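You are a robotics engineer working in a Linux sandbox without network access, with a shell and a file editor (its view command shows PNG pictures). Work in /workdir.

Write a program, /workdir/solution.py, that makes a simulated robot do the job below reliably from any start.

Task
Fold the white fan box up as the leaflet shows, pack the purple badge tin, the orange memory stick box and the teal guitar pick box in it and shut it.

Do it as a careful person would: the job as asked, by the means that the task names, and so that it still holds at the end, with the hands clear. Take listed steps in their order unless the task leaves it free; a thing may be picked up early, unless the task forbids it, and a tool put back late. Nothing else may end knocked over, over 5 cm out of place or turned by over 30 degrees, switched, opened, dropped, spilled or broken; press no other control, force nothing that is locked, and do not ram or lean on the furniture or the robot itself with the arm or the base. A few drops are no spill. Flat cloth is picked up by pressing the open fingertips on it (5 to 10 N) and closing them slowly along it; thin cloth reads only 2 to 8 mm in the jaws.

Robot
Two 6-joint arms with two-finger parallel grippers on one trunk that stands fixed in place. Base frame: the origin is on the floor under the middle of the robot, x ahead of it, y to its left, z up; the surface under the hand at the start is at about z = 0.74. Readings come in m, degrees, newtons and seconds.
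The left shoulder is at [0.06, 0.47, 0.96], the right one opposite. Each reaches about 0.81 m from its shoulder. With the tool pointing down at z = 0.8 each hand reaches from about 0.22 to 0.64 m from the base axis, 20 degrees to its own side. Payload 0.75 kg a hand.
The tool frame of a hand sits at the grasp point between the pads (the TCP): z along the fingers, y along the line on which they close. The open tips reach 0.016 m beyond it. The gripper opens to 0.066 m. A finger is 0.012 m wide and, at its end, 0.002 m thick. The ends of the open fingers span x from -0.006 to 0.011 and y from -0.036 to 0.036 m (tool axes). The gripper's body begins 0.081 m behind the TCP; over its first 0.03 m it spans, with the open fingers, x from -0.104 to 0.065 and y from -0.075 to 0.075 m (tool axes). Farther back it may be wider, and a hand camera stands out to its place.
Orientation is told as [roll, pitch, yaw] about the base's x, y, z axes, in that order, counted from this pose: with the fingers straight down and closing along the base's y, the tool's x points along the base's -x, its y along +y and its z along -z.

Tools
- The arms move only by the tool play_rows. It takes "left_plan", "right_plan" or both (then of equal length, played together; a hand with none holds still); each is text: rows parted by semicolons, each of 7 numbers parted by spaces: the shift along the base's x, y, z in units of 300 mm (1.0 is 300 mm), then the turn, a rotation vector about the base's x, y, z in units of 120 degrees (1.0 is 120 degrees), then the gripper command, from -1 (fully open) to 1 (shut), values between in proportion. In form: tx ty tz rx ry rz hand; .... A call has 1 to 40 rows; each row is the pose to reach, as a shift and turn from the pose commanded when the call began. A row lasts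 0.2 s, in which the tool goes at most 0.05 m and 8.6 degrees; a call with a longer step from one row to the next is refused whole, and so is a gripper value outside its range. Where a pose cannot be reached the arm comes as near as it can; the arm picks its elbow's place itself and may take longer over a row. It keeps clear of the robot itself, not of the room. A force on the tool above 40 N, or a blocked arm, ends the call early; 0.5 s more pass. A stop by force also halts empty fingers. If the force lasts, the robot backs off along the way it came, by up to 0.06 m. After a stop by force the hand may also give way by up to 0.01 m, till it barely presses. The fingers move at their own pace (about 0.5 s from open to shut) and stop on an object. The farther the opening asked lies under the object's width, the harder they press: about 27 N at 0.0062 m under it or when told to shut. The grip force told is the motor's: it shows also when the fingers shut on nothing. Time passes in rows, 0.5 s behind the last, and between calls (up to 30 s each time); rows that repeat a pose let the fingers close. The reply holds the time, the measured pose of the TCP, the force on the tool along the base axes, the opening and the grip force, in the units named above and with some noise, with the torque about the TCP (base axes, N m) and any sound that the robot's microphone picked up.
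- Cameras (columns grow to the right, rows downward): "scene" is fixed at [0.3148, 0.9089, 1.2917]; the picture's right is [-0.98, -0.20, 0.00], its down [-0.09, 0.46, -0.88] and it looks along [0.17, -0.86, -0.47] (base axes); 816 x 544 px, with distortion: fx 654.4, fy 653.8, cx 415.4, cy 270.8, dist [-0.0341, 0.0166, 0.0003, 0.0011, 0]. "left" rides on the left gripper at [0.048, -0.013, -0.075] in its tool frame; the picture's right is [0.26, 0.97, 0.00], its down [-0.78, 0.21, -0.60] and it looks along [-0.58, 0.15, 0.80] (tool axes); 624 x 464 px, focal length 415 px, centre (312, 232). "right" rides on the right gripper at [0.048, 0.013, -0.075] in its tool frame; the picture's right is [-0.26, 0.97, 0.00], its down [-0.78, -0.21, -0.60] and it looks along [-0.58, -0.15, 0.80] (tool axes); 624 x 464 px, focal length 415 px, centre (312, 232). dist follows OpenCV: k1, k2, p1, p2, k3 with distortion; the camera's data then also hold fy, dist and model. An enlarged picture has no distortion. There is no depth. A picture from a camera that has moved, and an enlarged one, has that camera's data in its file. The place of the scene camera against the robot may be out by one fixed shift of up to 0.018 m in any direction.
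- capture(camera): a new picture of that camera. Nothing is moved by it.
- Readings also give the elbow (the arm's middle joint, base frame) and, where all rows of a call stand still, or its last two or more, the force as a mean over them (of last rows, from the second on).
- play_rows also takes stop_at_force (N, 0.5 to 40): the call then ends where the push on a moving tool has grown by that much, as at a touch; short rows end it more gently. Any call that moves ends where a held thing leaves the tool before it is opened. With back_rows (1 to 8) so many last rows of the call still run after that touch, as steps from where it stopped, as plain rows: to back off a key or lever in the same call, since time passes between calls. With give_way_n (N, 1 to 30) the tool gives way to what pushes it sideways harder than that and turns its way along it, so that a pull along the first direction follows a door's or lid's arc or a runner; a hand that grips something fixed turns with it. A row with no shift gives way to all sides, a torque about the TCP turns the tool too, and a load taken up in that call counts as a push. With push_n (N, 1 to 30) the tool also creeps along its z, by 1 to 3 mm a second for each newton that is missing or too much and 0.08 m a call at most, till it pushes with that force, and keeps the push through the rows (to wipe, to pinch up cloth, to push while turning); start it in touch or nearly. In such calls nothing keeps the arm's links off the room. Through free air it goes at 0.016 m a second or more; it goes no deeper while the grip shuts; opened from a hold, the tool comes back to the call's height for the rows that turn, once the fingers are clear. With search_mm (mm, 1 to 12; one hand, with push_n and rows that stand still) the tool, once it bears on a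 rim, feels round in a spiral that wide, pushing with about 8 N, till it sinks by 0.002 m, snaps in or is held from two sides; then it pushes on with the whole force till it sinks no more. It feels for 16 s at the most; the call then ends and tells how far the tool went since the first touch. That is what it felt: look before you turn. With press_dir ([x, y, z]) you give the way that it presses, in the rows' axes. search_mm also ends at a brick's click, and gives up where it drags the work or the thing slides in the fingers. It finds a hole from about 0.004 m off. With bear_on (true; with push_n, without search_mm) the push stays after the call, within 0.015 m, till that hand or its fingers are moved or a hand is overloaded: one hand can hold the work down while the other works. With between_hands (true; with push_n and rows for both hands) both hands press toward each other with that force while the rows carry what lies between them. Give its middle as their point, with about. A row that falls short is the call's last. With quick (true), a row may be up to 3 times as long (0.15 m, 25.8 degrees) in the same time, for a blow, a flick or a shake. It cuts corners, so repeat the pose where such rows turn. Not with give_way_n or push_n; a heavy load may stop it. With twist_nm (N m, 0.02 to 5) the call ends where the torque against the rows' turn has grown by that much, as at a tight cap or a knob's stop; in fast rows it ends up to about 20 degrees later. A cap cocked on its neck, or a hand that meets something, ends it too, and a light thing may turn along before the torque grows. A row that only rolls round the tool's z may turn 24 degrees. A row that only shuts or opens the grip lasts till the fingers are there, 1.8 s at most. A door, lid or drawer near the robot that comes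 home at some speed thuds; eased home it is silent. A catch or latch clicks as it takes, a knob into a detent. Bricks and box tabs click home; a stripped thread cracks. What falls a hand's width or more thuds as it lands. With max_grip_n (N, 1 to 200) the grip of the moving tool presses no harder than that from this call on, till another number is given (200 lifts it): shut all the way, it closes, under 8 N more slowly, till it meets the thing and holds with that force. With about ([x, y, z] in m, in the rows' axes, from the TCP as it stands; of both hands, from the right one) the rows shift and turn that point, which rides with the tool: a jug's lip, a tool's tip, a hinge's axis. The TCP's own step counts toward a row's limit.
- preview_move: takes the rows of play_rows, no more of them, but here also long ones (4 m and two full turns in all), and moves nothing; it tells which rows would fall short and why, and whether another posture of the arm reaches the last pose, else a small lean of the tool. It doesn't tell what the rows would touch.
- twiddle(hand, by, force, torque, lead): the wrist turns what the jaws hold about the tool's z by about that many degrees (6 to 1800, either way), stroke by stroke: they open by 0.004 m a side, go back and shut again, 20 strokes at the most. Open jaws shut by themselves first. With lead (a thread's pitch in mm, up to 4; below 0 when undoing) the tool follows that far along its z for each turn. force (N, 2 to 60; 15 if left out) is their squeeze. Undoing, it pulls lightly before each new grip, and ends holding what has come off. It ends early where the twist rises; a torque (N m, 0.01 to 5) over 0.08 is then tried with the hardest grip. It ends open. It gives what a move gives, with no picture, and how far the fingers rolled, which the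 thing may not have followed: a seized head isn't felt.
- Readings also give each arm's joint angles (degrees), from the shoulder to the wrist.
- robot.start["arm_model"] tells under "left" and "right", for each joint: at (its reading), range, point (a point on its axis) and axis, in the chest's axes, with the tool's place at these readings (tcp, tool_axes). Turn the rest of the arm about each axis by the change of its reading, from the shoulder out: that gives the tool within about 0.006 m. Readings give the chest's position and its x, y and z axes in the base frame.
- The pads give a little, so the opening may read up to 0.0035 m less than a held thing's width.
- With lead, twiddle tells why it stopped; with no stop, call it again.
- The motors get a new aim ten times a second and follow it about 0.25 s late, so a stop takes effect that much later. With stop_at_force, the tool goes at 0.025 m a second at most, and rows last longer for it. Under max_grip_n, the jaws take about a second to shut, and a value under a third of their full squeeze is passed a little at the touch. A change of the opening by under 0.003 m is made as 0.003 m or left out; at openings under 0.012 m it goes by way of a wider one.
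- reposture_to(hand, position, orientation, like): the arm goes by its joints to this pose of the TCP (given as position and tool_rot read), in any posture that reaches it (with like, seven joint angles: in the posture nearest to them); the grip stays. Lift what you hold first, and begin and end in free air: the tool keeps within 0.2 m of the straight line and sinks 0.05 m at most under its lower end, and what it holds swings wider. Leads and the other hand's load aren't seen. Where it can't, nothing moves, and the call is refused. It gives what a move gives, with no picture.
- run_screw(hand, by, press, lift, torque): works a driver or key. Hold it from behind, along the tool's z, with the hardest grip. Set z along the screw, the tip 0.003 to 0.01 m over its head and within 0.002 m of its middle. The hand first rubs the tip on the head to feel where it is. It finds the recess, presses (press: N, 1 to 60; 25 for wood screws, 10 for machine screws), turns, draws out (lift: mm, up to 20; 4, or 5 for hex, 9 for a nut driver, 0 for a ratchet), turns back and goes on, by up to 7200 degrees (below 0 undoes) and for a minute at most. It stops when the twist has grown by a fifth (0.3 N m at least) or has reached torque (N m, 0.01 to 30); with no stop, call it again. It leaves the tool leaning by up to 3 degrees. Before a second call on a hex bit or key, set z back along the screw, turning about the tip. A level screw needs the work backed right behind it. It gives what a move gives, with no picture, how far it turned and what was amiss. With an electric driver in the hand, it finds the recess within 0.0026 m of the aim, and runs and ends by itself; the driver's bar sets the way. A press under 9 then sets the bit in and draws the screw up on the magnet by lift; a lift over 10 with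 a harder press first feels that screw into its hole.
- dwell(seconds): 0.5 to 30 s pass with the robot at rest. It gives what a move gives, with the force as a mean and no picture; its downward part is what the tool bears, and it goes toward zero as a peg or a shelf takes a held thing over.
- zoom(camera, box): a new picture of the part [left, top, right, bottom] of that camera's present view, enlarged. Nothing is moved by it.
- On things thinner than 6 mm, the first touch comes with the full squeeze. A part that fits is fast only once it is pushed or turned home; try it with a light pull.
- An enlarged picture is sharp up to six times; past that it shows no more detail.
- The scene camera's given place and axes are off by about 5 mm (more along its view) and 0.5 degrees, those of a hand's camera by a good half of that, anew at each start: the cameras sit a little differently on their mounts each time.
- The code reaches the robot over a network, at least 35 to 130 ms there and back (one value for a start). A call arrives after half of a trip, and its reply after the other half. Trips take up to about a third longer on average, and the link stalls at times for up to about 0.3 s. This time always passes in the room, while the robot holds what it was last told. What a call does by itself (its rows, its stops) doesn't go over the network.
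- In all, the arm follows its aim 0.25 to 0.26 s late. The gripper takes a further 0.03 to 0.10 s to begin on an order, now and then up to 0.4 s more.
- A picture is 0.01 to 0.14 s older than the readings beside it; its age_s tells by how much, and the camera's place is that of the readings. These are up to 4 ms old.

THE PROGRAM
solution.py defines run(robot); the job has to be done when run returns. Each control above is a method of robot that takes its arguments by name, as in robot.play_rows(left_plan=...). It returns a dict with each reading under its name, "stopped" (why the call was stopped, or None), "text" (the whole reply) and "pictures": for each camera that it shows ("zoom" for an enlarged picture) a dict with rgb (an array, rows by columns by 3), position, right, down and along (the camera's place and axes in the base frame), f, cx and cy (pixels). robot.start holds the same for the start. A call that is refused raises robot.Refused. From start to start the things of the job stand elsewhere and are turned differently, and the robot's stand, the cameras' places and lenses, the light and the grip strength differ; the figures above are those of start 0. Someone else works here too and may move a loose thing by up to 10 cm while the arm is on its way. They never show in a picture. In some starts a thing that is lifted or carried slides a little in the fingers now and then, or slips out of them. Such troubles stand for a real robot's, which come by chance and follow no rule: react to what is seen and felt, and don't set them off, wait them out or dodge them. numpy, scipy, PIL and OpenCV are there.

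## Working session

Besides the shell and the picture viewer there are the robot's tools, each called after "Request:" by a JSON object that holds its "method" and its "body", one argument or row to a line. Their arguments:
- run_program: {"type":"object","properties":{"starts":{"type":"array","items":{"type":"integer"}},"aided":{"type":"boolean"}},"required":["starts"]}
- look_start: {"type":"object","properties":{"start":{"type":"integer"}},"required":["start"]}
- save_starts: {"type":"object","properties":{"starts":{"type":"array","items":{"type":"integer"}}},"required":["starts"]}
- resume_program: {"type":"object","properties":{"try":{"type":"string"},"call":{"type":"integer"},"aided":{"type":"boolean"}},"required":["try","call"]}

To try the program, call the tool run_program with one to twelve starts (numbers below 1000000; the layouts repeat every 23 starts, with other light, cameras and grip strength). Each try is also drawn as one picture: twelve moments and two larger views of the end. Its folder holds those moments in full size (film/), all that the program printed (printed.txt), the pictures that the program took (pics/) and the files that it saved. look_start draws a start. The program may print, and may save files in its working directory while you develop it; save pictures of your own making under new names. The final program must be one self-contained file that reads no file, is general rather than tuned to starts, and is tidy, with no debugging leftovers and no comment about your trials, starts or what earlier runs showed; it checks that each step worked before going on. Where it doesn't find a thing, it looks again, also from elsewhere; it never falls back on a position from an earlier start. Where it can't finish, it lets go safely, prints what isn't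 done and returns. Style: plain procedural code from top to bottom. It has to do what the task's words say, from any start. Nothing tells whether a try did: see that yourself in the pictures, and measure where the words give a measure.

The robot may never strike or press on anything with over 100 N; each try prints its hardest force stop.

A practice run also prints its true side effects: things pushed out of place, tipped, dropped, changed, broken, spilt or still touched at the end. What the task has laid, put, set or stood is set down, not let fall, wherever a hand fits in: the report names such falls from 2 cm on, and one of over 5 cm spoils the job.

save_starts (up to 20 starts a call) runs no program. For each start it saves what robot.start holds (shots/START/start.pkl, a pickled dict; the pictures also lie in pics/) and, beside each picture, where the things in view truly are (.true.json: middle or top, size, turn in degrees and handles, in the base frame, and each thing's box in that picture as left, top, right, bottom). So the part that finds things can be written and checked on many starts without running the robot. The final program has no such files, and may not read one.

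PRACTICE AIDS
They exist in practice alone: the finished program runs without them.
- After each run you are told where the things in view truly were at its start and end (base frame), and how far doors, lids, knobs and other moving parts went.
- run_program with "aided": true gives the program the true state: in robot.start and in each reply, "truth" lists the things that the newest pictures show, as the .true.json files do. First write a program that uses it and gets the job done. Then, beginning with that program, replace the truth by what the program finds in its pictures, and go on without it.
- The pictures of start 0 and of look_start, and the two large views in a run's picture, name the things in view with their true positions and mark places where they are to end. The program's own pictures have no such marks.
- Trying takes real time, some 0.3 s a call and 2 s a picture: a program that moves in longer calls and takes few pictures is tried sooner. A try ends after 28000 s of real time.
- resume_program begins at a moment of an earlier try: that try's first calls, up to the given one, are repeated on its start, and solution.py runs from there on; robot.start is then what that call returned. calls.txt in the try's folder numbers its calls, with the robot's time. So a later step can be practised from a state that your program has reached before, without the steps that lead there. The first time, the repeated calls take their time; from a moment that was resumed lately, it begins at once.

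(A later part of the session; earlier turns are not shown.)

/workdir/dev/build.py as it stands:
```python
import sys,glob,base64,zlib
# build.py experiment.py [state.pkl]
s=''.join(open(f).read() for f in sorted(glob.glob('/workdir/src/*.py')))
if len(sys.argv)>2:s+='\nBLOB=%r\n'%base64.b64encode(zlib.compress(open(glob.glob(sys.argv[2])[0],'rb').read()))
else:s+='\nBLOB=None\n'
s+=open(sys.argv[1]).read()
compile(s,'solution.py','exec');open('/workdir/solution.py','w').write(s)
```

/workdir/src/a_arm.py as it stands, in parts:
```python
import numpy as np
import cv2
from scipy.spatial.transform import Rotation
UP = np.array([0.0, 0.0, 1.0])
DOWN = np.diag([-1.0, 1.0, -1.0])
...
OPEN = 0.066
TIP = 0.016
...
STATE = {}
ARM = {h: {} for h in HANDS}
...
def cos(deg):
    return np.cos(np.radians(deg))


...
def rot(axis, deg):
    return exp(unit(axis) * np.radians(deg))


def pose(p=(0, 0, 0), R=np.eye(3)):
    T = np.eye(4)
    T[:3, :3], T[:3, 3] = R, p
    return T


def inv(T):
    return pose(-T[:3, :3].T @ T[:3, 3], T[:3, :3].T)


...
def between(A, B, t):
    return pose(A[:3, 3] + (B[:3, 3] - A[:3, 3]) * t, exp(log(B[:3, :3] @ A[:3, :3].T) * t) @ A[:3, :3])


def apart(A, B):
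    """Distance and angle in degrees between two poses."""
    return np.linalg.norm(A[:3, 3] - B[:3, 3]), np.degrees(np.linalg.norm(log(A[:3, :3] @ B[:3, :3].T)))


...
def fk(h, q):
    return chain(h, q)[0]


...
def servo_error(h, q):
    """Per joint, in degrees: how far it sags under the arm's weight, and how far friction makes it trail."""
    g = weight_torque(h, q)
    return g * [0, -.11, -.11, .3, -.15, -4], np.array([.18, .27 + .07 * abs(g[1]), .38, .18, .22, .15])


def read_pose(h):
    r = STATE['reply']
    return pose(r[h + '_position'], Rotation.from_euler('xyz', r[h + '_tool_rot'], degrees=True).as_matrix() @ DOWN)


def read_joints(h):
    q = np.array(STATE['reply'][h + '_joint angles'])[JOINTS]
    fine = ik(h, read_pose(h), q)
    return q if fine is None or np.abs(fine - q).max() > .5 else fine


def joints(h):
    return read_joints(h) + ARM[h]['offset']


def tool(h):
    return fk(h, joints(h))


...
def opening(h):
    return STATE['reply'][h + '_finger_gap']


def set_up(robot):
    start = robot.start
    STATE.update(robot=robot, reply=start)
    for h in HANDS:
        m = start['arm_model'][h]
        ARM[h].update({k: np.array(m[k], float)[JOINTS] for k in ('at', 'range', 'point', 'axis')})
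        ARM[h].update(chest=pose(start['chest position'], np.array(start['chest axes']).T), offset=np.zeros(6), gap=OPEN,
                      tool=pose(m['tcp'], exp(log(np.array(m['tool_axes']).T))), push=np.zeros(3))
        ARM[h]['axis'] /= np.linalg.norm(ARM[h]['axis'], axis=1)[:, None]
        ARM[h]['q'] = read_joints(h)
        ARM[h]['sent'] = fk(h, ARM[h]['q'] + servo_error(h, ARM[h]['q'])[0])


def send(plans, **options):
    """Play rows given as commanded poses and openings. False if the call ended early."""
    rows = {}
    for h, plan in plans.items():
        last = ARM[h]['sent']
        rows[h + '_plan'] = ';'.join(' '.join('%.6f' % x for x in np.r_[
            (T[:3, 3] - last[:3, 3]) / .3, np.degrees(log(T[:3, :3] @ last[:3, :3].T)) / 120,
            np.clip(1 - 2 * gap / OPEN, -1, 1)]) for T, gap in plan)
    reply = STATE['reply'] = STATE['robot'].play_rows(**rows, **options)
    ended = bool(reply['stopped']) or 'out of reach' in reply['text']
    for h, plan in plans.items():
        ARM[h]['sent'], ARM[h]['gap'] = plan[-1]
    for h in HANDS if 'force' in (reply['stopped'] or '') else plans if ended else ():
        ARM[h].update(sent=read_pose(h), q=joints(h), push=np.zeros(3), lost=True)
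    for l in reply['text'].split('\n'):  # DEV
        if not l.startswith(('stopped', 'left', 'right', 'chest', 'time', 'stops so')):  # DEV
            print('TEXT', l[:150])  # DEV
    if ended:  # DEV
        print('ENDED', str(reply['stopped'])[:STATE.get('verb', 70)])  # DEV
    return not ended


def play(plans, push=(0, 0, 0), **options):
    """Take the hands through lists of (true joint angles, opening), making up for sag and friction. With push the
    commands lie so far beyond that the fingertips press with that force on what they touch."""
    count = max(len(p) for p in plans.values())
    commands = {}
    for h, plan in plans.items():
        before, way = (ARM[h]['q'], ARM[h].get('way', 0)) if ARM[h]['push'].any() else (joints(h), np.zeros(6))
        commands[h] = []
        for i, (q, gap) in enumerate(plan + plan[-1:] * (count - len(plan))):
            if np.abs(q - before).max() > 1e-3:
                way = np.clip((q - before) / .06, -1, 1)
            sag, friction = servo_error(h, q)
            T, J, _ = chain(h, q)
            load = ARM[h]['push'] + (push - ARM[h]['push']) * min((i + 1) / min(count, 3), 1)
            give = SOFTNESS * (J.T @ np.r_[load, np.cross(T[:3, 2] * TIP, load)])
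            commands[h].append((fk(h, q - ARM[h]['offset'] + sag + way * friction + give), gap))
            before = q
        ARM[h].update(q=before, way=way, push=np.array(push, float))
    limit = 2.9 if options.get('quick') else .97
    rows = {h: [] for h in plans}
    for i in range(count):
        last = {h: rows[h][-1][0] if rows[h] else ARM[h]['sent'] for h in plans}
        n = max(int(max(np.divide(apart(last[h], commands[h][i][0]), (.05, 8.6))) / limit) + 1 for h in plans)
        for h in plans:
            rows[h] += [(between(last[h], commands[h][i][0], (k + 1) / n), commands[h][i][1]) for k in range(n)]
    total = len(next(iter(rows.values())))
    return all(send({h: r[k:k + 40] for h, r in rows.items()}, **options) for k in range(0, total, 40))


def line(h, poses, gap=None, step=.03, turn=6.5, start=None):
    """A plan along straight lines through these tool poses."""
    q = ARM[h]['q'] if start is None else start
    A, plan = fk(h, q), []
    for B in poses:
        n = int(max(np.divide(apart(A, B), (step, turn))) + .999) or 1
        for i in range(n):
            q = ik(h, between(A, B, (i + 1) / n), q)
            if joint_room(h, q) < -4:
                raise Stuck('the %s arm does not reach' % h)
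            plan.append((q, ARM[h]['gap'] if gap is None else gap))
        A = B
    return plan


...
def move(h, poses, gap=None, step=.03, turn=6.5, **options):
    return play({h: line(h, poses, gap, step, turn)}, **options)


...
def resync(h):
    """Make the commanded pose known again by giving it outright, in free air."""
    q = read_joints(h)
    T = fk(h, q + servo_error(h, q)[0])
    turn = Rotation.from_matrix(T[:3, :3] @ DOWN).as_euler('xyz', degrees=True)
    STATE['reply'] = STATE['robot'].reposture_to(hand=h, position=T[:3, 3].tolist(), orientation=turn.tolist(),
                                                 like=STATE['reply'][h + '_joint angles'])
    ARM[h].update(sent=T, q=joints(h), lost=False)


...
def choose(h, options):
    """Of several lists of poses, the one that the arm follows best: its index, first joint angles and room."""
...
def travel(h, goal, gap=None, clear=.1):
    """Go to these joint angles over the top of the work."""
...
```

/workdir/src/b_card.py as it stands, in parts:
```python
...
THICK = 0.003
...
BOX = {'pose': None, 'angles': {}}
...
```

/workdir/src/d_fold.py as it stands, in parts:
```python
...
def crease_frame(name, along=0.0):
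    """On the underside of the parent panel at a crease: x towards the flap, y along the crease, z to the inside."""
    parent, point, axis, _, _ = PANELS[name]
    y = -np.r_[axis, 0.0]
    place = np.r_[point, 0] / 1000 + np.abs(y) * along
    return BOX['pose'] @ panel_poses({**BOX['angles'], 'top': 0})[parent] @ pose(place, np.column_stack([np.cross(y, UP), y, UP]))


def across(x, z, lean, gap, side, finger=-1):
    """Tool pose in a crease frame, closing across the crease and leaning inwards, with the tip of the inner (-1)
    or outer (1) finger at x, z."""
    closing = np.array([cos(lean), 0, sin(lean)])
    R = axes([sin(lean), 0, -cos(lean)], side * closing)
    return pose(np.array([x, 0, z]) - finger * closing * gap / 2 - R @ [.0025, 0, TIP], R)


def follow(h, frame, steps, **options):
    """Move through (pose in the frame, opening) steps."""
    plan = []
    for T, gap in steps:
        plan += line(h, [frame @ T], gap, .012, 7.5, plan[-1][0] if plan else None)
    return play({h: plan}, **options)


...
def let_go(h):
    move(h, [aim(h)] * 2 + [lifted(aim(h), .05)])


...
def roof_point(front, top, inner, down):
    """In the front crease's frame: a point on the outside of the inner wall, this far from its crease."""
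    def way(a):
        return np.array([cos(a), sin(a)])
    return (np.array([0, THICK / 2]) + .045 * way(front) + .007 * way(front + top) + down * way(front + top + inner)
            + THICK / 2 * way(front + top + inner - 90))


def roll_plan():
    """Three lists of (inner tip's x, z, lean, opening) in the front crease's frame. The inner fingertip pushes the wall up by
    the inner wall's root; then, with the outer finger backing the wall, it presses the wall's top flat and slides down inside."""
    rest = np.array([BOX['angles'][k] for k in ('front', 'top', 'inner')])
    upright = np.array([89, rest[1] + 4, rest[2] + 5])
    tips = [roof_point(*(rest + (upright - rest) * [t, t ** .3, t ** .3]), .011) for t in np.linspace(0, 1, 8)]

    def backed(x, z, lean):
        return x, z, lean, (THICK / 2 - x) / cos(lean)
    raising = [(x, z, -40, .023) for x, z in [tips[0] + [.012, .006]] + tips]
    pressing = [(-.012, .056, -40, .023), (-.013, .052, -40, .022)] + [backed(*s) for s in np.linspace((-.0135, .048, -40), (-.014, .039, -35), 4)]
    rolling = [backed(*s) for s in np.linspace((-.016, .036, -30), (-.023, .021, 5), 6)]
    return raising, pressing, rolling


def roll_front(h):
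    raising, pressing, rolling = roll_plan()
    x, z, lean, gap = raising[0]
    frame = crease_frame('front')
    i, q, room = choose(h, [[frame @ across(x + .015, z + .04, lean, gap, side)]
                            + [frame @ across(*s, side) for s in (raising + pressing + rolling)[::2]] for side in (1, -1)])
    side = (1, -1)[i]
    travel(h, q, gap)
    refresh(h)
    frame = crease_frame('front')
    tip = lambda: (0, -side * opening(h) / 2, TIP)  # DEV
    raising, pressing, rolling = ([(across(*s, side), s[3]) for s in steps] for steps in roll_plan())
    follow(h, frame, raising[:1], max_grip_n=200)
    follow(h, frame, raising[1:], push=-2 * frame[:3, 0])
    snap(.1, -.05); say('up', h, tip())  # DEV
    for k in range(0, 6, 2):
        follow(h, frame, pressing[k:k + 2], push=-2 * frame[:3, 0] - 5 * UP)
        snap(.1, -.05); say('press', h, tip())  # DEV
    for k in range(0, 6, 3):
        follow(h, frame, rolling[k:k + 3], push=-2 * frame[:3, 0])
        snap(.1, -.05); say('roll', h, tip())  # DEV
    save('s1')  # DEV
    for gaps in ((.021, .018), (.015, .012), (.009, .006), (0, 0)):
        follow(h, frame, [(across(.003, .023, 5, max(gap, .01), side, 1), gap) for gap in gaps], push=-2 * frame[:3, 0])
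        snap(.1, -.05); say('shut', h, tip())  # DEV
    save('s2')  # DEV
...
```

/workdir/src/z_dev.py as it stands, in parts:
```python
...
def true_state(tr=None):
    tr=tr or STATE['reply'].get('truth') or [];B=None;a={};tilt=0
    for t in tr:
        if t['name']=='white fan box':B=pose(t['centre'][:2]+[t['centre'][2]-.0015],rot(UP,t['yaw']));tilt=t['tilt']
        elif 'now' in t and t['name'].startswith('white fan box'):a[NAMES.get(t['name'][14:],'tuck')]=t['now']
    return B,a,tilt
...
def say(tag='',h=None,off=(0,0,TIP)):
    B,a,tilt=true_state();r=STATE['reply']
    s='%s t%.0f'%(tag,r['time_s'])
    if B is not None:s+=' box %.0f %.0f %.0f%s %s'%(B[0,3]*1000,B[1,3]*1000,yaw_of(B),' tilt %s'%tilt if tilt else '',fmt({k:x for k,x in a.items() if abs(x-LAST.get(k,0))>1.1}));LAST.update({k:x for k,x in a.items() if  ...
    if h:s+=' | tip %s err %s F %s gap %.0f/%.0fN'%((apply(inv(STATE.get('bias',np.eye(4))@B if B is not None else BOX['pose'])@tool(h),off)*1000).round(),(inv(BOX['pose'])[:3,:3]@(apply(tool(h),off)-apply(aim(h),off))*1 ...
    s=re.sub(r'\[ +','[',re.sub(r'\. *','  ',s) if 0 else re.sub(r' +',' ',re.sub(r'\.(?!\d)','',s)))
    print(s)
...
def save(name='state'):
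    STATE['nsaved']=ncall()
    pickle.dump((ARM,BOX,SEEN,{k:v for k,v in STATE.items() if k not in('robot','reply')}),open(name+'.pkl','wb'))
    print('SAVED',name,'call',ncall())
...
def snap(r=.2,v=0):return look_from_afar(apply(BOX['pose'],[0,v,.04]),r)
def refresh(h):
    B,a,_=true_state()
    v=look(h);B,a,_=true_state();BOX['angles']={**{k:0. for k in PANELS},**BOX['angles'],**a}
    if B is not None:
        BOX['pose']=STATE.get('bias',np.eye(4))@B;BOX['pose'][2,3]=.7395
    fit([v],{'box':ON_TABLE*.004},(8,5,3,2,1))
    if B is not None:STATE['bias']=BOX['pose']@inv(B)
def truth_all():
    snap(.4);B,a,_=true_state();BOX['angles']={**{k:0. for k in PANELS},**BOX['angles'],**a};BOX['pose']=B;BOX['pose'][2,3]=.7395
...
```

Request:
{"method": "resume_program", "body": {
  "try": "runs/044_start19",
  "call": 284,
  "aided": true
}}

```text
start 19: the program ran to its end; ended at 486 s after 31 calls; force stops 0; side effects: fan box roll is still touched; fan box flap is still touched; picture: runs/046_start19/film.png
truly, at the start (base frame, m): white fan box middle [0.355, 0.093, 0.741], turned -80.0 degrees; purple badge tin middle [0.318, -0.175, 0.758], turned -101.0 degrees; white fan box inside top [0.357, 0.094, 0.743], turned -80.0 degrees; orange memory stick box middle [0.382, -0.223, 0.757], turned -120.0 degrees; teal guitar pick box middle [0.46, -0.239, 0.757], turned -104.0 degrees; white fan box front wall middle [0.265, 0.078, 0.741], turned to -0.0 degrees (shut 90.0, open 0.0); white fan box left side middle [0.337, 0.201, 0.741], turned to 0.0 degrees (shut 90.0, open 0.0); white fan box back wall middle [0.446, 0.109, 0.741], turned to -0.0 degrees (shut 90.0, open 0.0); white fan box wall top middle [0.239, 0.074, 0.741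], turned to -0.0 degrees (shut 90.0, open 0.0); white fan box left front ear middle [0.244, 0.185, 0.741], turned to -0.0 degrees (shut 90.0, open 0.0); white fan box right side middle [0.373, -0.014, 0.741], turned to 0.0 degrees (shut 90.0, open 0.0); white fan box inner wall middle [0.214, 0.069, 0.741], turned to -0.0 degrees (shut 90.0, open 0.0); white fan box left back ear middle [0.427, 0.216, 0.741], turned to 0.0 degrees (shut 90.0, open 0.0); brown goods board middle [0.386, -0.214, 0.744], turned -113.0 degrees; white fan box right front ear middle [0.28, -0.03, 0.741], turned to -0.0 degrees (shut 90.0, open 0.0); white fan box right back ear middle [0.463, 0.001, 0.741], turned to 0.0 degrees (shut 90.0, open 0.0)
truly, at the end (base frame, m): white fan box middle [0.406, 0.391, 0.742], turned 172.0 degrees; purple badge tin middle [0.318, -0.175, 0.758], turned -101.0 degrees; white fan box inside top [0.406, 0.389, 0.743], turned 172.0 degrees; orange memory stick box middle [0.382, -0.223, 0.757], turned -120.0 degrees; teal guitar pick box middle [0.46, -0.239, 0.757], turned -104.0 degrees; white fan box inner wall middle [0.417, 0.464, 0.795], turned to 72.5 degrees (shut 90.0, open 0.0); white fan box front wall middle [0.418, 0.471, 0.761], turned to 57.5 degrees (shut 90.0, open 0.0); white fan box lid flap middle [0.369, 0.133, 0.742], turned to -0.0 degrees (shut 90.0, open 0.0); white fan box wall top middle [0.42, 0.484, 0.783], turned to 25.5 degrees (shut 90.0, open 0.0); white fan box right front ear middle [0.358, 0.466, 0.765], turned to 85.8 degrees (shut 90.0, open 0.0); white fan box left front ear middle [0.475, 0.45, 0.766], turned to 84.9 degrees (shut 90.0, open 0.0); white fan box lid middle [0.381, 0.214, 0.742], turned to 0.0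 degrees (shut 90.0, open 0.0); white fan box right side middle [0.32, 0.403, 0.764], turned to 87.1 degrees (shut 90.0, open 0.0); white fan box left side middle [0.494, 0.378, 0.764], turned to 85.6 degrees (shut 90.0, open 0.0); white fan box right lid wing middle [0.283, 0.226, 0.742], turned to 0.1 degrees (shut 90.0, open 0.0); white fan box left lid wing middle [0.478, 0.198, 0.742], turned to 0.1 degrees (shut 90.0, open 0.0)
truly, parts that move: white fan box front wall turns from 90 (shut) to 0 (open) degrees: -0 at the start, -0 to 90.9 on the way, 57.5 at the end; white fan box left side turns from 90 (shut) to 0 (open) degrees: 0 at the start, 0 to 87.6 on the way, 85.6 at the end; white fan box back wall turns from 90 (shut) to 0 (open) degrees: -0 at the start, -0 to -0 on the way, -0 at the end; white fan box wall top turns from 90 (shut) to 0 (open) degrees: -0 at the start, -0 to 56.1 on the way, 25.5 at the end; white fan box left front ear turns from 90 (shut) to 0 (open) degrees: -0 at the start, -0 to 92.9 on the way, 84.9 at the end; white fan box right side turns from 90 (shut) to 0 (open) degrees: 0 at the start, 0 to 87.6 on the way, 87.1 at the end; white fan box inner wall turns from 90 (shut) to 0 (open) degrees: -0 at the start, -0 to 124.7 on the way, 72.5 at the end; white fan box left back ear turns from 90 (shut) to 0 (open) degrees: 0 at the start, 0 to 0 on the way, 0 at the end
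up t468 box 404 388 172 sL=82 sR=84 feL=91 feR=91 F=91 T=14 I=45 | tip [-1 -58 61] err [1 1 0] F [-5 -6 -3] gap 23/0N
press t469 box 404 388 172 feL=93 feR=93 T=25 I=74 | tip [-1 -54 52] err [1 2 -1] F [-2 -3 10] gap 24/2N
ENDED stopped in row 2 (left hand): the held thing left the tool; the comman
press t471 box 404 388 172 feL=89 feR=89 F=85 T=19 I=86 | tip [-2 -52 51] err [0 0 0] F [2 0 2] gap 29/1N
press t473 box 405 388 172 sL=84 F=89 T=22 I=109 | tip [-3 -53 42] err [-1 1 2] F [-2 -3 2] gap 21/10N
roll t475 box 406 387 172 sL=85 sR=85 T=26 I=117 | tip [-4 -51 36] err [-3 1 5] F [-7 -4 -1] gap 19/25N
roll t476 box 405 387 172 feL=91 feR=91 F=91 I=120 | tip [-5 -45 27] err [-4 1 5] F [1 -2 9] gap 25/4N
SAVED s1 call 300
shut t478 box 405 386 172 sL=86 sR=86 T=30 I=124 | tip [-5 -52 28] err [-4 4 5] F [4 -0 -0] gap 19/5N
shut t480 box 405 386 172 T=38 | tip [-5 -56 28] err [-4 5 5] F [-0 0 0] gap 14/16N
shut t481 box 405 386 172 T=48 | tip [-5 -60 28] err [-4 4 5] F [1 0 2] gap 10/33N
shut t482 box 405 386 172 T=56 I=123 | tip [-5 -62 28] err [-4 3 5] F [1 -1 0] gap 8/33N
SAVED s2 call 308
open t483 box 406 387 172 T=50 I=124 | tip [-5 -60 25] err [-5 1 6] F [4 1 8] gap 10/23N
open t484 box 407 391 172 feL=90 feR=90 F=89 T=43 I=114 | tip [-4 -50 23] err [-4 1 4] F [-3 -0 3] gap 20/1N
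open t486 box 406 391 172 feL=85 feR=86 F=58 T=26 I=73 | tip [-3 -33 22] err [-3 -1 3] F [-2 -0 3] gap 60/0N
now t486 box 406 391 172 
SAVED state call 315
```

```bash
cd /workdir; python3 - <<'E'
s=open('src/a_arm.py').read()
s=s.replace("ARM[h].update(sent=read_pose(h), q=joints(h), push=np.zeros(3), lost=True)","ARM[h].update(sent=resting_command(h), q=joints(h), push=np.zeros(3), lost=True)")
s=s.replace("def set_up(robot):",'''def resting_command(h):
    """The command under which a free arm would hang where it is."""
    q = read_joints(h)
    return fk(h, q + servo_error(h, q)[0])


def set_up(robot):''')
s=s.replace("        ARM[h]['sent'] = fk(h, ARM[h]['q'] + servo_error(h, ARM[h]['q'])[0])","        ARM[h]['sent'] = resting_command(h)")
s=s.replace("""    q = read_joints(h)
    T = fk(h, q + servo_error(h, q)[0])
    turn""","""    T = resting_command(h)
    turn""")
open('src/a_arm.py','w').write(s)
E
cat > dev/e15.py <<'E'
def main(robot):
    h='left';STATE['verb']=400
    frame=crease_frame('front')
    side=int(np.sign((inv(frame)@tool(h))[0,1]))
    tip = lambda: (0, -side * opening(h) / 2, TIP)
    T=ARM[h]['sent'];ARM[h]['sent']=pose(frame[:3,:3]@[0,0,.003]+BOX['pose'][:3,:3]@[-.004,0,0])@T
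    follow(h, frame, [(across(.003, z, lean, gap, side, 1), gap) for z,lean,gap in ((.023,-5,.02),(.021,0,.024),(.02,5,.026),(.02,5,.026))])
    snap(.1, -.05); say('wide', h, tip())
    for gaps in ((.023,.021),(.019, .017), (.015, .013), (.011,.009),(.007,.004), (0, 0)):
        follow(h, frame, [(across(.003, .02, 5, max(gap, .01), side, 1), gap) for gap in gaps])
        snap(.1, -.05); say('shut', h, tip())
    save('s2')
    for gap in (.012, .02, .06):
        follow(h, frame, [(across(gap / 2 - .004, .019, 0, gap, side, 1), gap)] * 2)
        snap(.1, -.05); say('open', h, tip())
E
python3 dev/build.py dev/e15.py 'runs/044_*/s2.pkl'
```

```text
(no output)
```

Request:
{"method": "resume_program", "body": {
  "try": "runs/044_start19",
  "call": 309,
  "aided": true
}}

```text
start 19: the program ran to its end; ended at 494 s after 20 calls; force stops 2, the hardest at 43 N; side effects: fan box front is still touched; picture: runs/047_start19/film.png
truly, at the start (base frame, m): white fan box middle [0.355, 0.093, 0.741], turned -80.0 degrees; purple badge tin middle [0.318, -0.175, 0.758], turned -101.0 degrees; white fan box inside top [0.357, 0.094, 0.743], turned -80.0 degrees; orange memory stick box middle [0.382, -0.223, 0.757], turned -120.0 degrees; teal guitar pick box middle [0.46, -0.239, 0.757], turned -104.0 degrees; white fan box front wall middle [0.265, 0.078, 0.741], turned to -0.0 degrees (shut 90.0, open 0.0); white fan box left side middle [0.337, 0.201, 0.741], turned to 0.0 degrees (shut 90.0, open 0.0); white fan box back wall middle [0.446, 0.109, 0.741], turned to -0.0 degrees (shut 90.0, open 0.0); white fan box wall top middle [0.239, 0.074, 0.741], turned to -0.0 degrees (shut 90.0, open 0.0); white fan box left front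 ear middle [0.244, 0.185, 0.741], turned to -0.0 degrees (shut 90.0, open 0.0); white fan box right side middle [0.373, -0.014, 0.741], turned to 0.0 degrees (shut 90.0, open 0.0); white fan box inner wall middle [0.214, 0.069, 0.741], turned to -0.0 degrees (shut 90.0, open 0.0); white fan box left back ear middle [0.427, 0.216, 0.741], turned to 0.0 degrees (shut 90.0, open 0.0); brown goods board middle [0.386, -0.214, 0.744], turned -113.0 degrees; white fan box right front ear middle [0.28, -0.03, 0.741], turned to -0.0 degrees (shut 90.0, open 0.0); white fan box right back ear middle [0.463, 0.001, 0.741], turned to 0.0 degrees (shut 90.0, open 0.0)
truly, at the end (base frame, m): white fan box middle [0.404, 0.389, 0.742], turned 172.0 degrees; purple badge tin middle [0.318, -0.175, 0.758], turned -101.0 degrees; white fan box inside top [0.404, 0.387, 0.743], turned 172.0 degrees; orange memory stick box middle [0.382, -0.223, 0.757], turned -120.0 degrees; teal guitar pick box middle [0.46, -0.239, 0.757], turned -104.0 degrees; white fan box inner wall middle [0.415, 0.461, 0.791], turned to 62.8 degrees (shut 90.0, open 0.0); white fan box front wall middle [0.416, 0.47, 0.76], turned to 54.4 degrees (shut 90.0, open 0.0); white fan box lid flap middle [0.368, 0.131, 0.742], turned to -0.0 degrees (shut 90.0, open 0.0); white fan box wall top middle [0.418, 0.483, 0.782], turned to 47.1 degrees (shut 90.0, open 0.0); white fan box left front ear middle [0.473, 0.448, 0.766], turned to 84.3 degrees (shut 90.0, open 0.0); white fan box right front ear middle [0.355, 0.465, 0.765], turned to 85.4 degrees (shut 90.0, open 0.0); white fan box lid middle [0.379, 0.212, 0.742], turned to 0.0 degrees (shut 90.0, open 0.0); white fan box left side middle [0.492,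 0.377, 0.764], turned to 85.6 degrees (shut 90.0, open 0.0); white fan box right side middle [0.318, 0.401, 0.764], turned to 87.0 degrees (shut 90.0, open 0.0); white fan box right lid wing middle [0.281, 0.224, 0.742], turned to 0.1 degrees (shut 90.0, open 0.0); white fan box left lid wing middle [0.477, 0.196, 0.742], turned to 0.1 degrees (shut 90.0, open 0.0)
truly, parts that move: white fan box front wall turns from 90 (shut) to 0 (open) degrees: -0 at the start, -0 to 92.9 on the way, 54.4 at the end; white fan box left side turns from 90 (shut) to 0 (open) degrees: 0 at the start, 0 to 88.8 on the way, 85.6 at the end; white fan box back wall turns from 90 (shut) to 0 (open) degrees: -0 at the start, -0 to -0 on the way, -0 at the end; white fan box wall top turns from 90 (shut) to 0 (open) degrees: -0 at the start, -0 to 85.2 on the way, 47.1 at the end; white fan box left front ear turns from 90 (shut) to 0 (open) degrees: -0 at the start, -0 to 108.2 on the way, 84.3 at the end; white fan box right side turns from 90 (shut) to 0 (open) degrees: 0 at the start, 0 to 88.8 on the way, 87 at the end; white fan box inner wall turns from 90 (shut) to 0 (open) degrees: -0 at the start, -0 to 110.8 on the way, 62.8 at the end; white fan box left back ear turns from 90 (shut) to 0 (open) degrees: 0 at the start, 0 to 0 on the way, 0 at the end
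wide t483 box 405 391 172 sL=88 sR=89 feL=90 feR=90 F=89 T=81 I=72 | tip [-1 -45 18] err [1 -2 -0] F [-1 -0 6] gap 26/1N
shut t484 box 404 389 172 T=83 I=79 | tip [-2 -50 17] err [1 -0 -1] F [4 0 0] gap 21/2N
shut t485 box 404 389 172 T=82 I=84 | tip [-2 -53 17] err [1 1 -1] F [4 -0 -1] gap 18/7N
ENDED stopped in row 2 (left hand): the held thing left the tool; the commanded pose is now the measured one
shut t486 box 404 388 172 F=90 T=71 I=107 | tip [-2 -59 18] err [0 0 0] F [3 0 -1] gap 12/3N
shut t488 box 405 389 172 I=110 | tip [-2 -61 19] err [0 0 -0] F [1 2 -1] gap 9/8N
shut t489 box 405 389 171 tilt 1 T=69 | tip [-1 -61 20] err [-0 1 0] F [6 1 3] gap 9/19N
shut t490 box 405 390 172 tilt 1 | tip [-2 -60 19] err [-1 0 -0] F [-4 0 4] gap 9/20N
SAVED s2 call 323
open t492 box 405 390 172 I=105 | tip [-1 -58 18] err [1 -1 -1] F [5 2 2] gap 12/2N
open t493 box 405 393 172 F=88 T=67 I=95 | tip [-2 -51 19] err [1 -1 -0] F [-6 0 -5] gap 20/1N
open t494 box 404 389 172 sL=86 sR=87 feL=84 feR=85 F=54 T=47 I=63 | tip [-2 -34 19] err [1 -0 -0] F [-6 -1 -3] gap 60/0N
SAVED state call 329
```

```bash
cd /workdir; cat > dev/e15.py <<'E'
def main(robot):
    h='left';STATE['verb']=400
    frame=crease_frame('front')
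    side=int(np.sign((inv(frame)@tool(h))[0,1]))
    tip = lambda: (0, -side * opening(h) / 2, TIP)
    def raw():
        a=true_state()[1];print('   ',{k:a.get(k) for k in('front','top','inner')})
    snap(.05,-.06);raw()
    for z,lean,p in ((.02,9,0),(.02,13,0),(.018,5,8),(.014,5,14),(.012,5,14)):
        follow(h, frame, [(across(.003, z, lean, .01, side, 1), 0)]*2,push=-p*UP)
        snap(.05, -.06); say('down', h, tip());raw()
    for gap in (.012, .02, .06):
        follow(h, frame, [(across(gap / 2 - .004, .019, 0, gap, side, 1), gap)] * 2)
        snap(.1, -.05); say('open', h, tip())
E
python3 dev/build.py dev/e15.py 'runs/047_*/s2.pkl'
```

```text
(no output)
```

Request:
{"method": "resume_program", "body": {
  "try": "runs/047_start19",
  "call": 323,
  "aided": true
}}

```text
start 19: the program ran to its end; ended at 501 s after 17 calls; force stops 0; side effects: none; picture: runs/048_start19/film.png
truly, at the start (base frame, m): white fan box middle [0.355, 0.093, 0.741], turned -80.0 degrees; purple badge tin middle [0.318, -0.175, 0.758], turned -101.0 degrees; white fan box inside top [0.357, 0.094, 0.743], turned -80.0 degrees; orange memory stick box middle [0.382, -0.223, 0.757], turned -120.0 degrees; teal guitar pick box middle [0.46, -0.239, 0.757], turned -104.0 degrees; white fan box front wall middle [0.265, 0.078, 0.741], turned to -0.0 degrees (shut 90.0, open 0.0); white fan box left side middle [0.337, 0.201, 0.741], turned to 0.0 degrees (shut 90.0, open 0.0); white fan box back wall middle [0.446, 0.109, 0.741], turned to -0.0 degrees (shut 90.0, open 0.0); white fan box wall top middle [0.239, 0.074, 0.741], turned to -0.0 degrees (shut 90.0, open 0.0); white fan box left front ear middle [0.244, 0.185, 0.741], turned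 to -0.0 degrees (shut 90.0, open 0.0); white fan box right side middle [0.373, -0.014, 0.741], turned to 0.0 degrees (shut 90.0, open 0.0); white fan box inner wall middle [0.214, 0.069, 0.741], turned to -0.0 degrees (shut 90.0, open 0.0); white fan box left back ear middle [0.427, 0.216, 0.741], turned to 0.0 degrees (shut 90.0, open 0.0); brown goods board middle [0.386, -0.214, 0.744], turned -113.0 degrees; white fan box right front ear middle [0.28, -0.03, 0.741], turned to -0.0 degrees (shut 90.0, open 0.0); white fan box right back ear middle [0.463, 0.001, 0.741], turned to 0.0 degrees (shut 90.0, open 0.0)
truly, at the end (base frame, m): white fan box middle [0.405, 0.388, 0.742], turned 172.0 degrees; purple badge tin middle [0.318, -0.175, 0.758], turned -101.0 degrees; white fan box inside top [0.405, 0.386, 0.743], turned 172.0 degrees; orange memory stick box middle [0.382, -0.223, 0.757], turned -120.0 degrees; teal guitar pick box middle [0.46, -0.239, 0.757], turned -104.0 degrees; white fan box inner wall middle [0.414, 0.45, 0.766], turned to 105.8 degrees (shut 90.0, open 0.0); white fan box front wall middle [0.415, 0.457, 0.764], turned to 89.7 degrees (shut 90.0, open 0.0); white fan box wall top middle [0.414, 0.453, 0.788], turned to 72.9 degrees (shut 90.0, open 0.0); white fan box lid flap middle [0.368, 0.131, 0.742], turned to -0.0 degrees (shut 90.0, open 0.0); white fan box left front ear middle [0.472, 0.445, 0.765], turned to 89.6 degrees (shut 90.0, open 0.0); white fan box right front ear middle [0.357, 0.462, 0.765], turned to 89.6 degrees (shut 90.0, open 0.0); white fan box lid middle [0.38, 0.212, 0.742], turned to 0.0 degrees (shut 90.0, open 0.0); white fan box left side middle [0.491, 0.376, 0.764], turned to 88.5 degrees (shut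 90.0, open 0.0); white fan box right side middle [0.319, 0.401, 0.764], turned to 88.5 degrees (shut 90.0, open 0.0); white fan box right lid wing middle [0.282, 0.223, 0.742], turned to 0.1 degrees (shut 90.0, open 0.0); white fan box left lid wing middle [0.477, 0.195, 0.742], turned to 0.1 degrees (shut 90.0, open 0.0)
truly, parts that move: white fan box front wall turns from 90 (shut) to 0 (open) degrees: -0 at the start, -0 to 90.6 on the way, 89.7 at the end; white fan box left side turns from 90 (shut) to 0 (open) degrees: 0 at the start, 0 to 88.8 on the way, 88.5 at the end; white fan box back wall turns from 90 (shut) to 0 (open) degrees: -0 at the start, -0 to -0 on the way, -0 at the end; white fan box wall top turns from 90 (shut) to 0 (open) degrees: -0 at the start, -0 to 85.2 on the way, 72.9 at the end; white fan box left front ear turns from 90 (shut) to 0 (open) degrees: -0 at the start, -0 to 90 on the way, 89.6 at the end; white fan box right side turns from 90 (shut) to 0 (open) degrees: 0 at the start, 0 to 88.8 on the way, 88.5 at the end; white fan box inner wall turns from 90 (shut) to 0 (open) degrees: -0 at the start, -0 to 110.8 on the way, 105.8 at the end; white fan box left back ear turns from 90 (shut) to 0 (open) degrees: 0 at the start, 0 to 83.2 on the way, 82.9 at the end
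    {'front': 90.5, 'top': 69.3, 'inner': 110.7}
down t492 box 405 390 172 tilt 1 sL=88 sR=88 feL=90 feR=90 F=91 T=74 I=106 | tip [-2 -61 19] err [-0 -1 0] F [-1 -1 7] gap 10/33N
    {'front': 90.6, 'top': 73.8, 'inner': 106.5}
down t494 box 405 390 172 tilt 2 T=76 I=104 | tip [-2 -60 19] err [0 -1 2] F [6 -1 9] gap 11/33N
    {'front': 90.6, 'top': 76.0, 'inner': 104.4}
down t495 box 405 390 172 T=72 I=108 | tip [-2 -60 18] err [0 0 -0] F [-2 -0 6] gap 9/34N
    {'front': 90.5, 'top': 71.9, 'inner': 108.3}
down t496 box 405 390 172 | tip [-2 -61 17] err [-0 -0 3] F [6 -1 32] gap 9/33N
    {'front': 90.5, 'top': 72.1, 'inner': 108.1}
down t497 box 405 390 172 T=73 I=107 | tip [-2 -61 17] err [-0 -0 5] F [9 -0 36] gap 9/33N
    {'front': 90.5, 'top': 73.1, 'inner': 107.1}
open t498 box 405 388 172 I=106 | tip [-0 -60 18] err [1 -1 -1] F [1 0 -5] gap 12/0N
open t500 box 405 388 172 | tip [-1 -55 18] err [0 -0 -1] F [-6 -0 -4] gap 20/0N
open t501 box 405 388 172 | tip [-1 -35 18] err [0 -0 -1] F [-1 -1 -5] gap 60/0N
SAVED state call 340
```

```bash
cd /workdir; cat > dev/e15.py <<'E'
def main(robot):
    h='left';STATE['verb']=400
    frame=crease_frame('front')
    side=int(np.sign((inv(frame)@tool(h))[0,1]))
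    tip = lambda: (0, -side * opening(h) / 2, TIP)
    def go(z,lean,gap,p,tag='down'):
        follow(h, frame, [(across(-.0085, z, lean, .01+max(lean-5,0)*.0004, side), gap)]*2,push=-p*UP)
        snap(.05, -.06); say('%s %d'%(tag,lean), h, tip())
    for z,lean,gap,p in ((.024,0,0,10),(.023,6,0,10),(.022,12,0,10),(.021,18,0,10),(.02,24,0,10),(.026,0,.012,0),(.026,-8,0,5),(.025,0,0,10),(.024,8,0,10),(.022,16,0,10)):
        go(z,lean,gap,p)
    for gap in (.02, .06):
        follow(h, frame, [(across(gap / 2 - .004, .019, 0, gap, side, 1), gap)] * 2)
        snap(.1, -.05); say('open', h, tip())
E
python3 dev/build.py dev/e15.py 'runs/043_*/s2.pkl'
```

```text
(no output)
```

Request:
{"method": "resume_program", "body": {
  "try": "runs/043_start19",
  "call": 345,
  "aided": true
}}

```text
start 19: the program ran to its end; ended at 550 s after 24 calls; force stops 0; side effects: fan box front is still touched; fan box roll is still touched; fan box flap is still touched; picture: runs/049_start19/film.png
truly, at the start (base frame, m): white fan box middle [0.355, 0.093, 0.741], turned -80.0 degrees; purple badge tin middle [0.318, -0.175, 0.758], turned -101.0 degrees; white fan box inside top [0.357, 0.094, 0.743], turned -80.0 degrees; orange memory stick box middle [0.382, -0.223, 0.757], turned -120.0 degrees; teal guitar pick box middle [0.46, -0.239, 0.757], turned -104.0 degrees; white fan box front wall middle [0.265, 0.078, 0.741], turned to -0.0 degrees (shut 90.0, open 0.0); white fan box left side middle [0.337, 0.201, 0.741], turned to 0.0 degrees (shut 90.0, open 0.0); white fan box back wall middle [0.446, 0.109, 0.741], turned to -0.0 degrees (shut 90.0, open 0.0); white fan box wall top middle [0.239, 0.074, 0.741], turned to -0.0 degrees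 (shut 90.0, open 0.0); white fan box left front ear middle [0.244, 0.185, 0.741], turned to -0.0 degrees (shut 90.0, open 0.0); white fan box right side middle [0.373, -0.014, 0.741], turned to 0.0 degrees (shut 90.0, open 0.0); white fan box inner wall middle [0.214, 0.069, 0.741], turned to -0.0 degrees (shut 90.0, open 0.0); white fan box left back ear middle [0.427, 0.216, 0.741], turned to 0.0 degrees (shut 90.0, open 0.0); brown goods board middle [0.386, -0.214, 0.744], turned -113.0 degrees; white fan box right front ear middle [0.28, -0.03, 0.741], turned to -0.0 degrees (shut 90.0, open 0.0); white fan box right back ear middle [0.463, 0.001, 0.741], turned to 0.0 degrees (shut 90.0, open 0.0)
truly, at the end (base frame, m): white fan box middle [0.41, 0.394, 0.742], turned 172.0 degrees; purple badge tin middle [0.318, -0.175, 0.758], turned -101.0 degrees; white fan box inside top [0.41, 0.392, 0.743], turned 172.0 degrees; orange memory stick box middle [0.382, -0.223, 0.757], turned -120.0 degrees; teal guitar pick box middle [0.46, -0.239, 0.757], turned -104.0 degrees; white fan box inner wall middle [0.42, 0.462, 0.79], turned to 82.8 degrees (shut 90.0, open 0.0); white fan box front wall middle [0.421, 0.473, 0.762], turned to 60.6 degrees (shut 90.0, open 0.0); white fan box lid flap middle [0.374, 0.136, 0.742], turned to -0.0 degrees (shut 90.0, open 0.0); white fan box wall top middle [0.423, 0.484, 0.785], turned to 31.0 degrees (shut 90.0, open 0.0); white fan box right front ear middle [0.361, 0.469, 0.766], turned to 86.2 degrees (shut 90.0, open 0.0); white fan box left front ear middle [0.479, 0.453, 0.767], turned to 85.4 degrees (shut 90.0, open 0.0); white fan box lid middle [0.385, 0.217, 0.742], turned to 0.0 degrees (shut 90.0, open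 0.0); white fan box right side middle [0.323, 0.406, 0.764], turned to 87.0 degrees (shut 90.0, open 0.0); white fan box left side middle [0.497, 0.381, 0.764], turned to 85.6 degrees (shut 90.0, open 0.0); white fan box right lid wing middle [0.287, 0.228, 0.742], turned to 0.1 degrees (shut 90.0, open 0.0); white fan box left lid wing middle [0.483, 0.201, 0.742], turned to 0.1 degrees (shut 90.0, open 0.0)
truly, parts that move: white fan box front wall turns from 90 (shut) to 0 (open) degrees: -0 at the start, -0 to 90.6 on the way, 60.6 at the end; white fan box left side turns from 90 (shut) to 0 (open) degrees: 0 at the start, 0 to 88 on the way, 85.6 at the end; white fan box back wall turns from 90 (shut) to 0 (open) degrees: -0 at the start, -0 to -0 on the way, -0 at the end; white fan box wall top turns from 90 (shut) to 0 (open) degrees: -0 at the start, -0 to 59.9 on the way, 31 at the end; white fan box left front ear turns from 90 (shut) to 0 (open) degrees: -0 at the start, -0 to 90.9 on the way, 85.4 at the end; white fan box right side turns from 90 (shut) to 0 (open) degrees: 0 at the start, 0 to 88 on the way, 87 at the end; white fan box inner wall turns from 90 (shut) to 0 (open) degrees: -0 at the start, -0 to 123.1 on the way, 82.8 at the end; white fan box left back ear turns from 90 (shut) to 0 (open) degrees: 0 at the start, 0 to 0 on the way, 0 at the end
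down 0 t534 box 410 389 172 sL=88 sR=88 feL=90 feR=90 F=91 T=58 I=121 | tip [-3 -63 29] err [-1 -1 4] F [-1 -1 13] gap 8/33N
down 6 t535 box 410 389 172 | tip [-3 -63 28] err [-1 -2 4] F [2 -0 27] gap 8/33N
down 12 t536 box 410 389 172 T=60 I=120 | tip [-2 -63 27] err [-1 -1 3] F [1 -2 25] gap 10/33N
down 18 t538 box 410 389 172 | tip [-3 -63 25] err [-1 -1 3] F [8 -1 23] gap 12/34N
down 24 t539 box 410 389 172 | tip [-3 -63 24] err [-1 -1 2] F [8 -1 24] gap 14/33N
ENDED stopped in row 5 (left hand): the held thing left the tool; the commanded pose is now the measured one
down 0 t541 box 410 390 172 T=51 | tip [-2 -58 27] err [0 0 0] F [-1 0 2] gap 12/2N
down -8 t542 box 410 390 172 tilt 6 T=57 I=122 Lid=-4 | tip [-2 -64 20] err [-0 -4 0] F [6 -0 15] gap 8/32N
down 0 t544 box 410 390 172 T=59 I=120 Lid=-0 | tip [-2 -61 26] err [-0 -1 0] F [-6 -1 8] gap 8/32N
down 8 t545 box 410 390 172 | tip [-2 -62 25] err [-1 -1 -0] F [-1 -1 18] gap 9/33N
down 16 t546 box 410 390 172 | tip [-2 -62 23] err [-1 -1 -0] F [8 -1 20] gap 12/33N
open t548 box 411 394 172 T=44 I=118 | tip [-2 -51 17] err [-1 -1 -2] F [4 1 2] gap 19/1N
open t550 box 410 394 172 sL=86 feL=85 feR=86 F=61 T=31 I=83 | tip [-1 -30 18] err [2 -0 -1] F [-6 -2 -5] gap 60/0N
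SAVED state call 369
```

```bash
cd /workdir; python3 - <<'E'
s=open('src/a_arm.py').read()
s=s.replace("import numpy as np\n","import re\n\nimport numpy as np\n",1)
a=s.index("    limit = 2.9 if options.get('quick')");b=s.index("def line(")
s=s[:a]+'''    goal = {h: {k: ARM[h][k] for k in ('q', 'push')} for h in plans}
    at = 0
    while at < count:
        rows, steps = {h: [] for h in plans}, []
        for i in range(at, count):
            last = {h: rows[h][-1][0] if rows[h] else ARM[h]['sent'] for h in plans}
            n = max(int(max(np.divide(apart(last[h], commands[h][i][0]), (.05, 8.6))) / .97) + 1 for h in plans)
            if len(steps) + n > 40:
                break
            steps += [i] * n
            for h in plans:
                rows[h] += [(between(last[h], commands[h][i][0], (k + 1) / n), commands[h][i][1]) for k in range(n)]
        if send(rows, **options):
            at = steps[-1] + 1
        elif carry_on and 'held thing left' in STATE['reply']['stopped']:
            row = re.search(r'row (\\d+)', STATE['reply']['stopped'])
            at, carry_on = steps[min(max(int(row[1]) - 2, 0), len(steps) - 1)] if row else steps[-1], carry_on - 1
        else:
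            return False
    for h in plans:
        ARM[h].update(goal[h])
    return True


'''+s[b:]
s=s.replace("def play(plans, push=(0, 0, 0), **options):","def play(plans, push=(0, 0, 0), carry_on=4, **options):")
s=s.replace("'held thing left' in STATE['reply']['stopped']:","'held thing left' in (STATE['reply']['stopped'] or ''):")
s=s.replace("""press with that force on what they touch.\"\"\"""","""press with that force on what they touch. Card that springs off
    the fingers ends a call; it is taken up again, carry_on times at most.\"\"\"""")
open('src/a_arm.py','w').write(s)
s=open('src/d_fold.py').read()
a=s.index("def roll_plan")
s=s[:a]+'''def roll_plan():
    """Three lists of (inner tip's x, z, lean, opening) in the front crease's frame. The inner fingertip pushes the wall up by
    the inner wall's root; then, with the outer finger backing the wall, it presses the wall's top flat and slides down inside."""
    rest = np.array([BOX['angles'][k] for k in ('front', 'top', 'inner')])
    upright = np.array([89, rest[1] + 3, rest[2] + 3])
    tips = [roof_point(*(rest + (upright - rest) * [t, t ** .3, t ** .3]), .006) for t in np.linspace(0, 1, 8)]

    def backed(x, z, lean):
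        return x, z, lean, (THICK / 2 - x) / cos(lean)
    raising = [(x, z, -40, .021) for x, z in [tips[0] + [.012, .008]] + tips]
    pressing = [(-.008, .0555, -40, .021), (-.0095, .0535, -40, .021), (-.011, .051, -40, .02)]
    pressing += [backed(*s) for s in ((-.012, .048, -40), (-.012, .045, -38), (-.012, .042, -35))]
    rolling = [backed(*s) for s in np.linspace((-.015, .037, -30), (-.023, .021, 5), 6)]
    return raising, pressing, rolling


def roll_front(h):
    raising, pressing, rolling = roll_plan()
    x, z, lean, gap = raising[0]
    frame = crease_frame('front')
    i, q, room = choose(h, [[frame @ across(x + .015, z + .04, lean, gap, side)]
                            + [frame @ across(*s, side) for s in (raising + pressing + rolling)[::2]] for side in (1, -1)])
    side = (1, -1)[i]
    travel(h, q, gap)
    refresh(h)
    frame = crease_frame('front')
    tip = lambda: (0, -side * opening(h) / 2, TIP)  # DEV
    raising, pressing, rolling = ([(across(*s, side), s[3]) for s in steps] for steps in roll_plan())
    follow(h, frame, raising[:1], max_grip_n=200)
    follow(h, frame, raising[1:], push=-2 * frame[:3, 0])
    snap(.1, -.05); say('up', h, tip())  # DEV
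    for k in range(0, 6, 2):
        follow(h, frame, pressing[k:k + 2], push=-2 * frame[:3, 0] - 8 * UP)
        snap(.1, -.05); say('press', h, tip())  # DEV
    follow(h, frame, rolling, push=-2 * frame[:3, 0])
    snap(.1, -.05); say('roll', h, tip())  # DEV
    follow(h, frame, [(across(.003, .02, 5, max(gap, .01), side, 1), gap) for gap in np.r_[np.linspace(.022, .006, 8), 0, 0]])
    snap(.1, -.05); say('shut', h, tip())  # DEV
    follow(h, frame, [(across(-.0085, .019, lean, .011, side), 0) for lean in (8, 11, 14, 17, 17)], push=-5 * UP)
    snap(.1, -.05); say('twist', h, tip())  # DEV
    follow(h, frame, [(across(-.0085 - (gap - .012) / 2, z, lean, gap, side), gap) for z, lean, gap in
                      ((.019, 17, .016), (.019, 12, .022), (.02, 0, .04), (.02, 0, .06), (.09, 0, .06))])
    snap(.1, -.05); say('open', h, tip())  # DEV


def press_home(h):
    """Press on the top of the rolled wall, so that its tabs sink into their slots."""
    def at(z, spin):
        return BOX['pose'] @ pose([0, -.064, z + TIP], rot(UP, spin) @ DOWN) @ pose([-.0025, 0, 0])
    i, q, room = choose(h, [[at(.08, spin), at(.045, spin)] for spin in (90, -90)])
    travel(h, q, OPEN, .07)
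    refresh(h)
    move(h, [at(z, (90, -90)[i]) for z in (.056, .052, .05)], step=.012)
    for p in (5, 10, 14):  # DEV
        move(h, [at(.048, (90, -90)[i])] * 4, push=-p * UP)
        snap(.1, -.05); say('home', h)  # DEV
    let_go(h)
'''
open('src/d_fold.py','w').write(s)
E
cat > dev/e14.py <<'E'
def main(robot):
    h='left';truth_all()
    roll_front(h);truth_all();save('s1')
    if BOX['angles']['front']>85:press_home(h)
    truth_all();say('now')
E
python3 dev/build.py dev/e14.py 'runs/044_*/s0.pkl'
```

```text
(no output)
```

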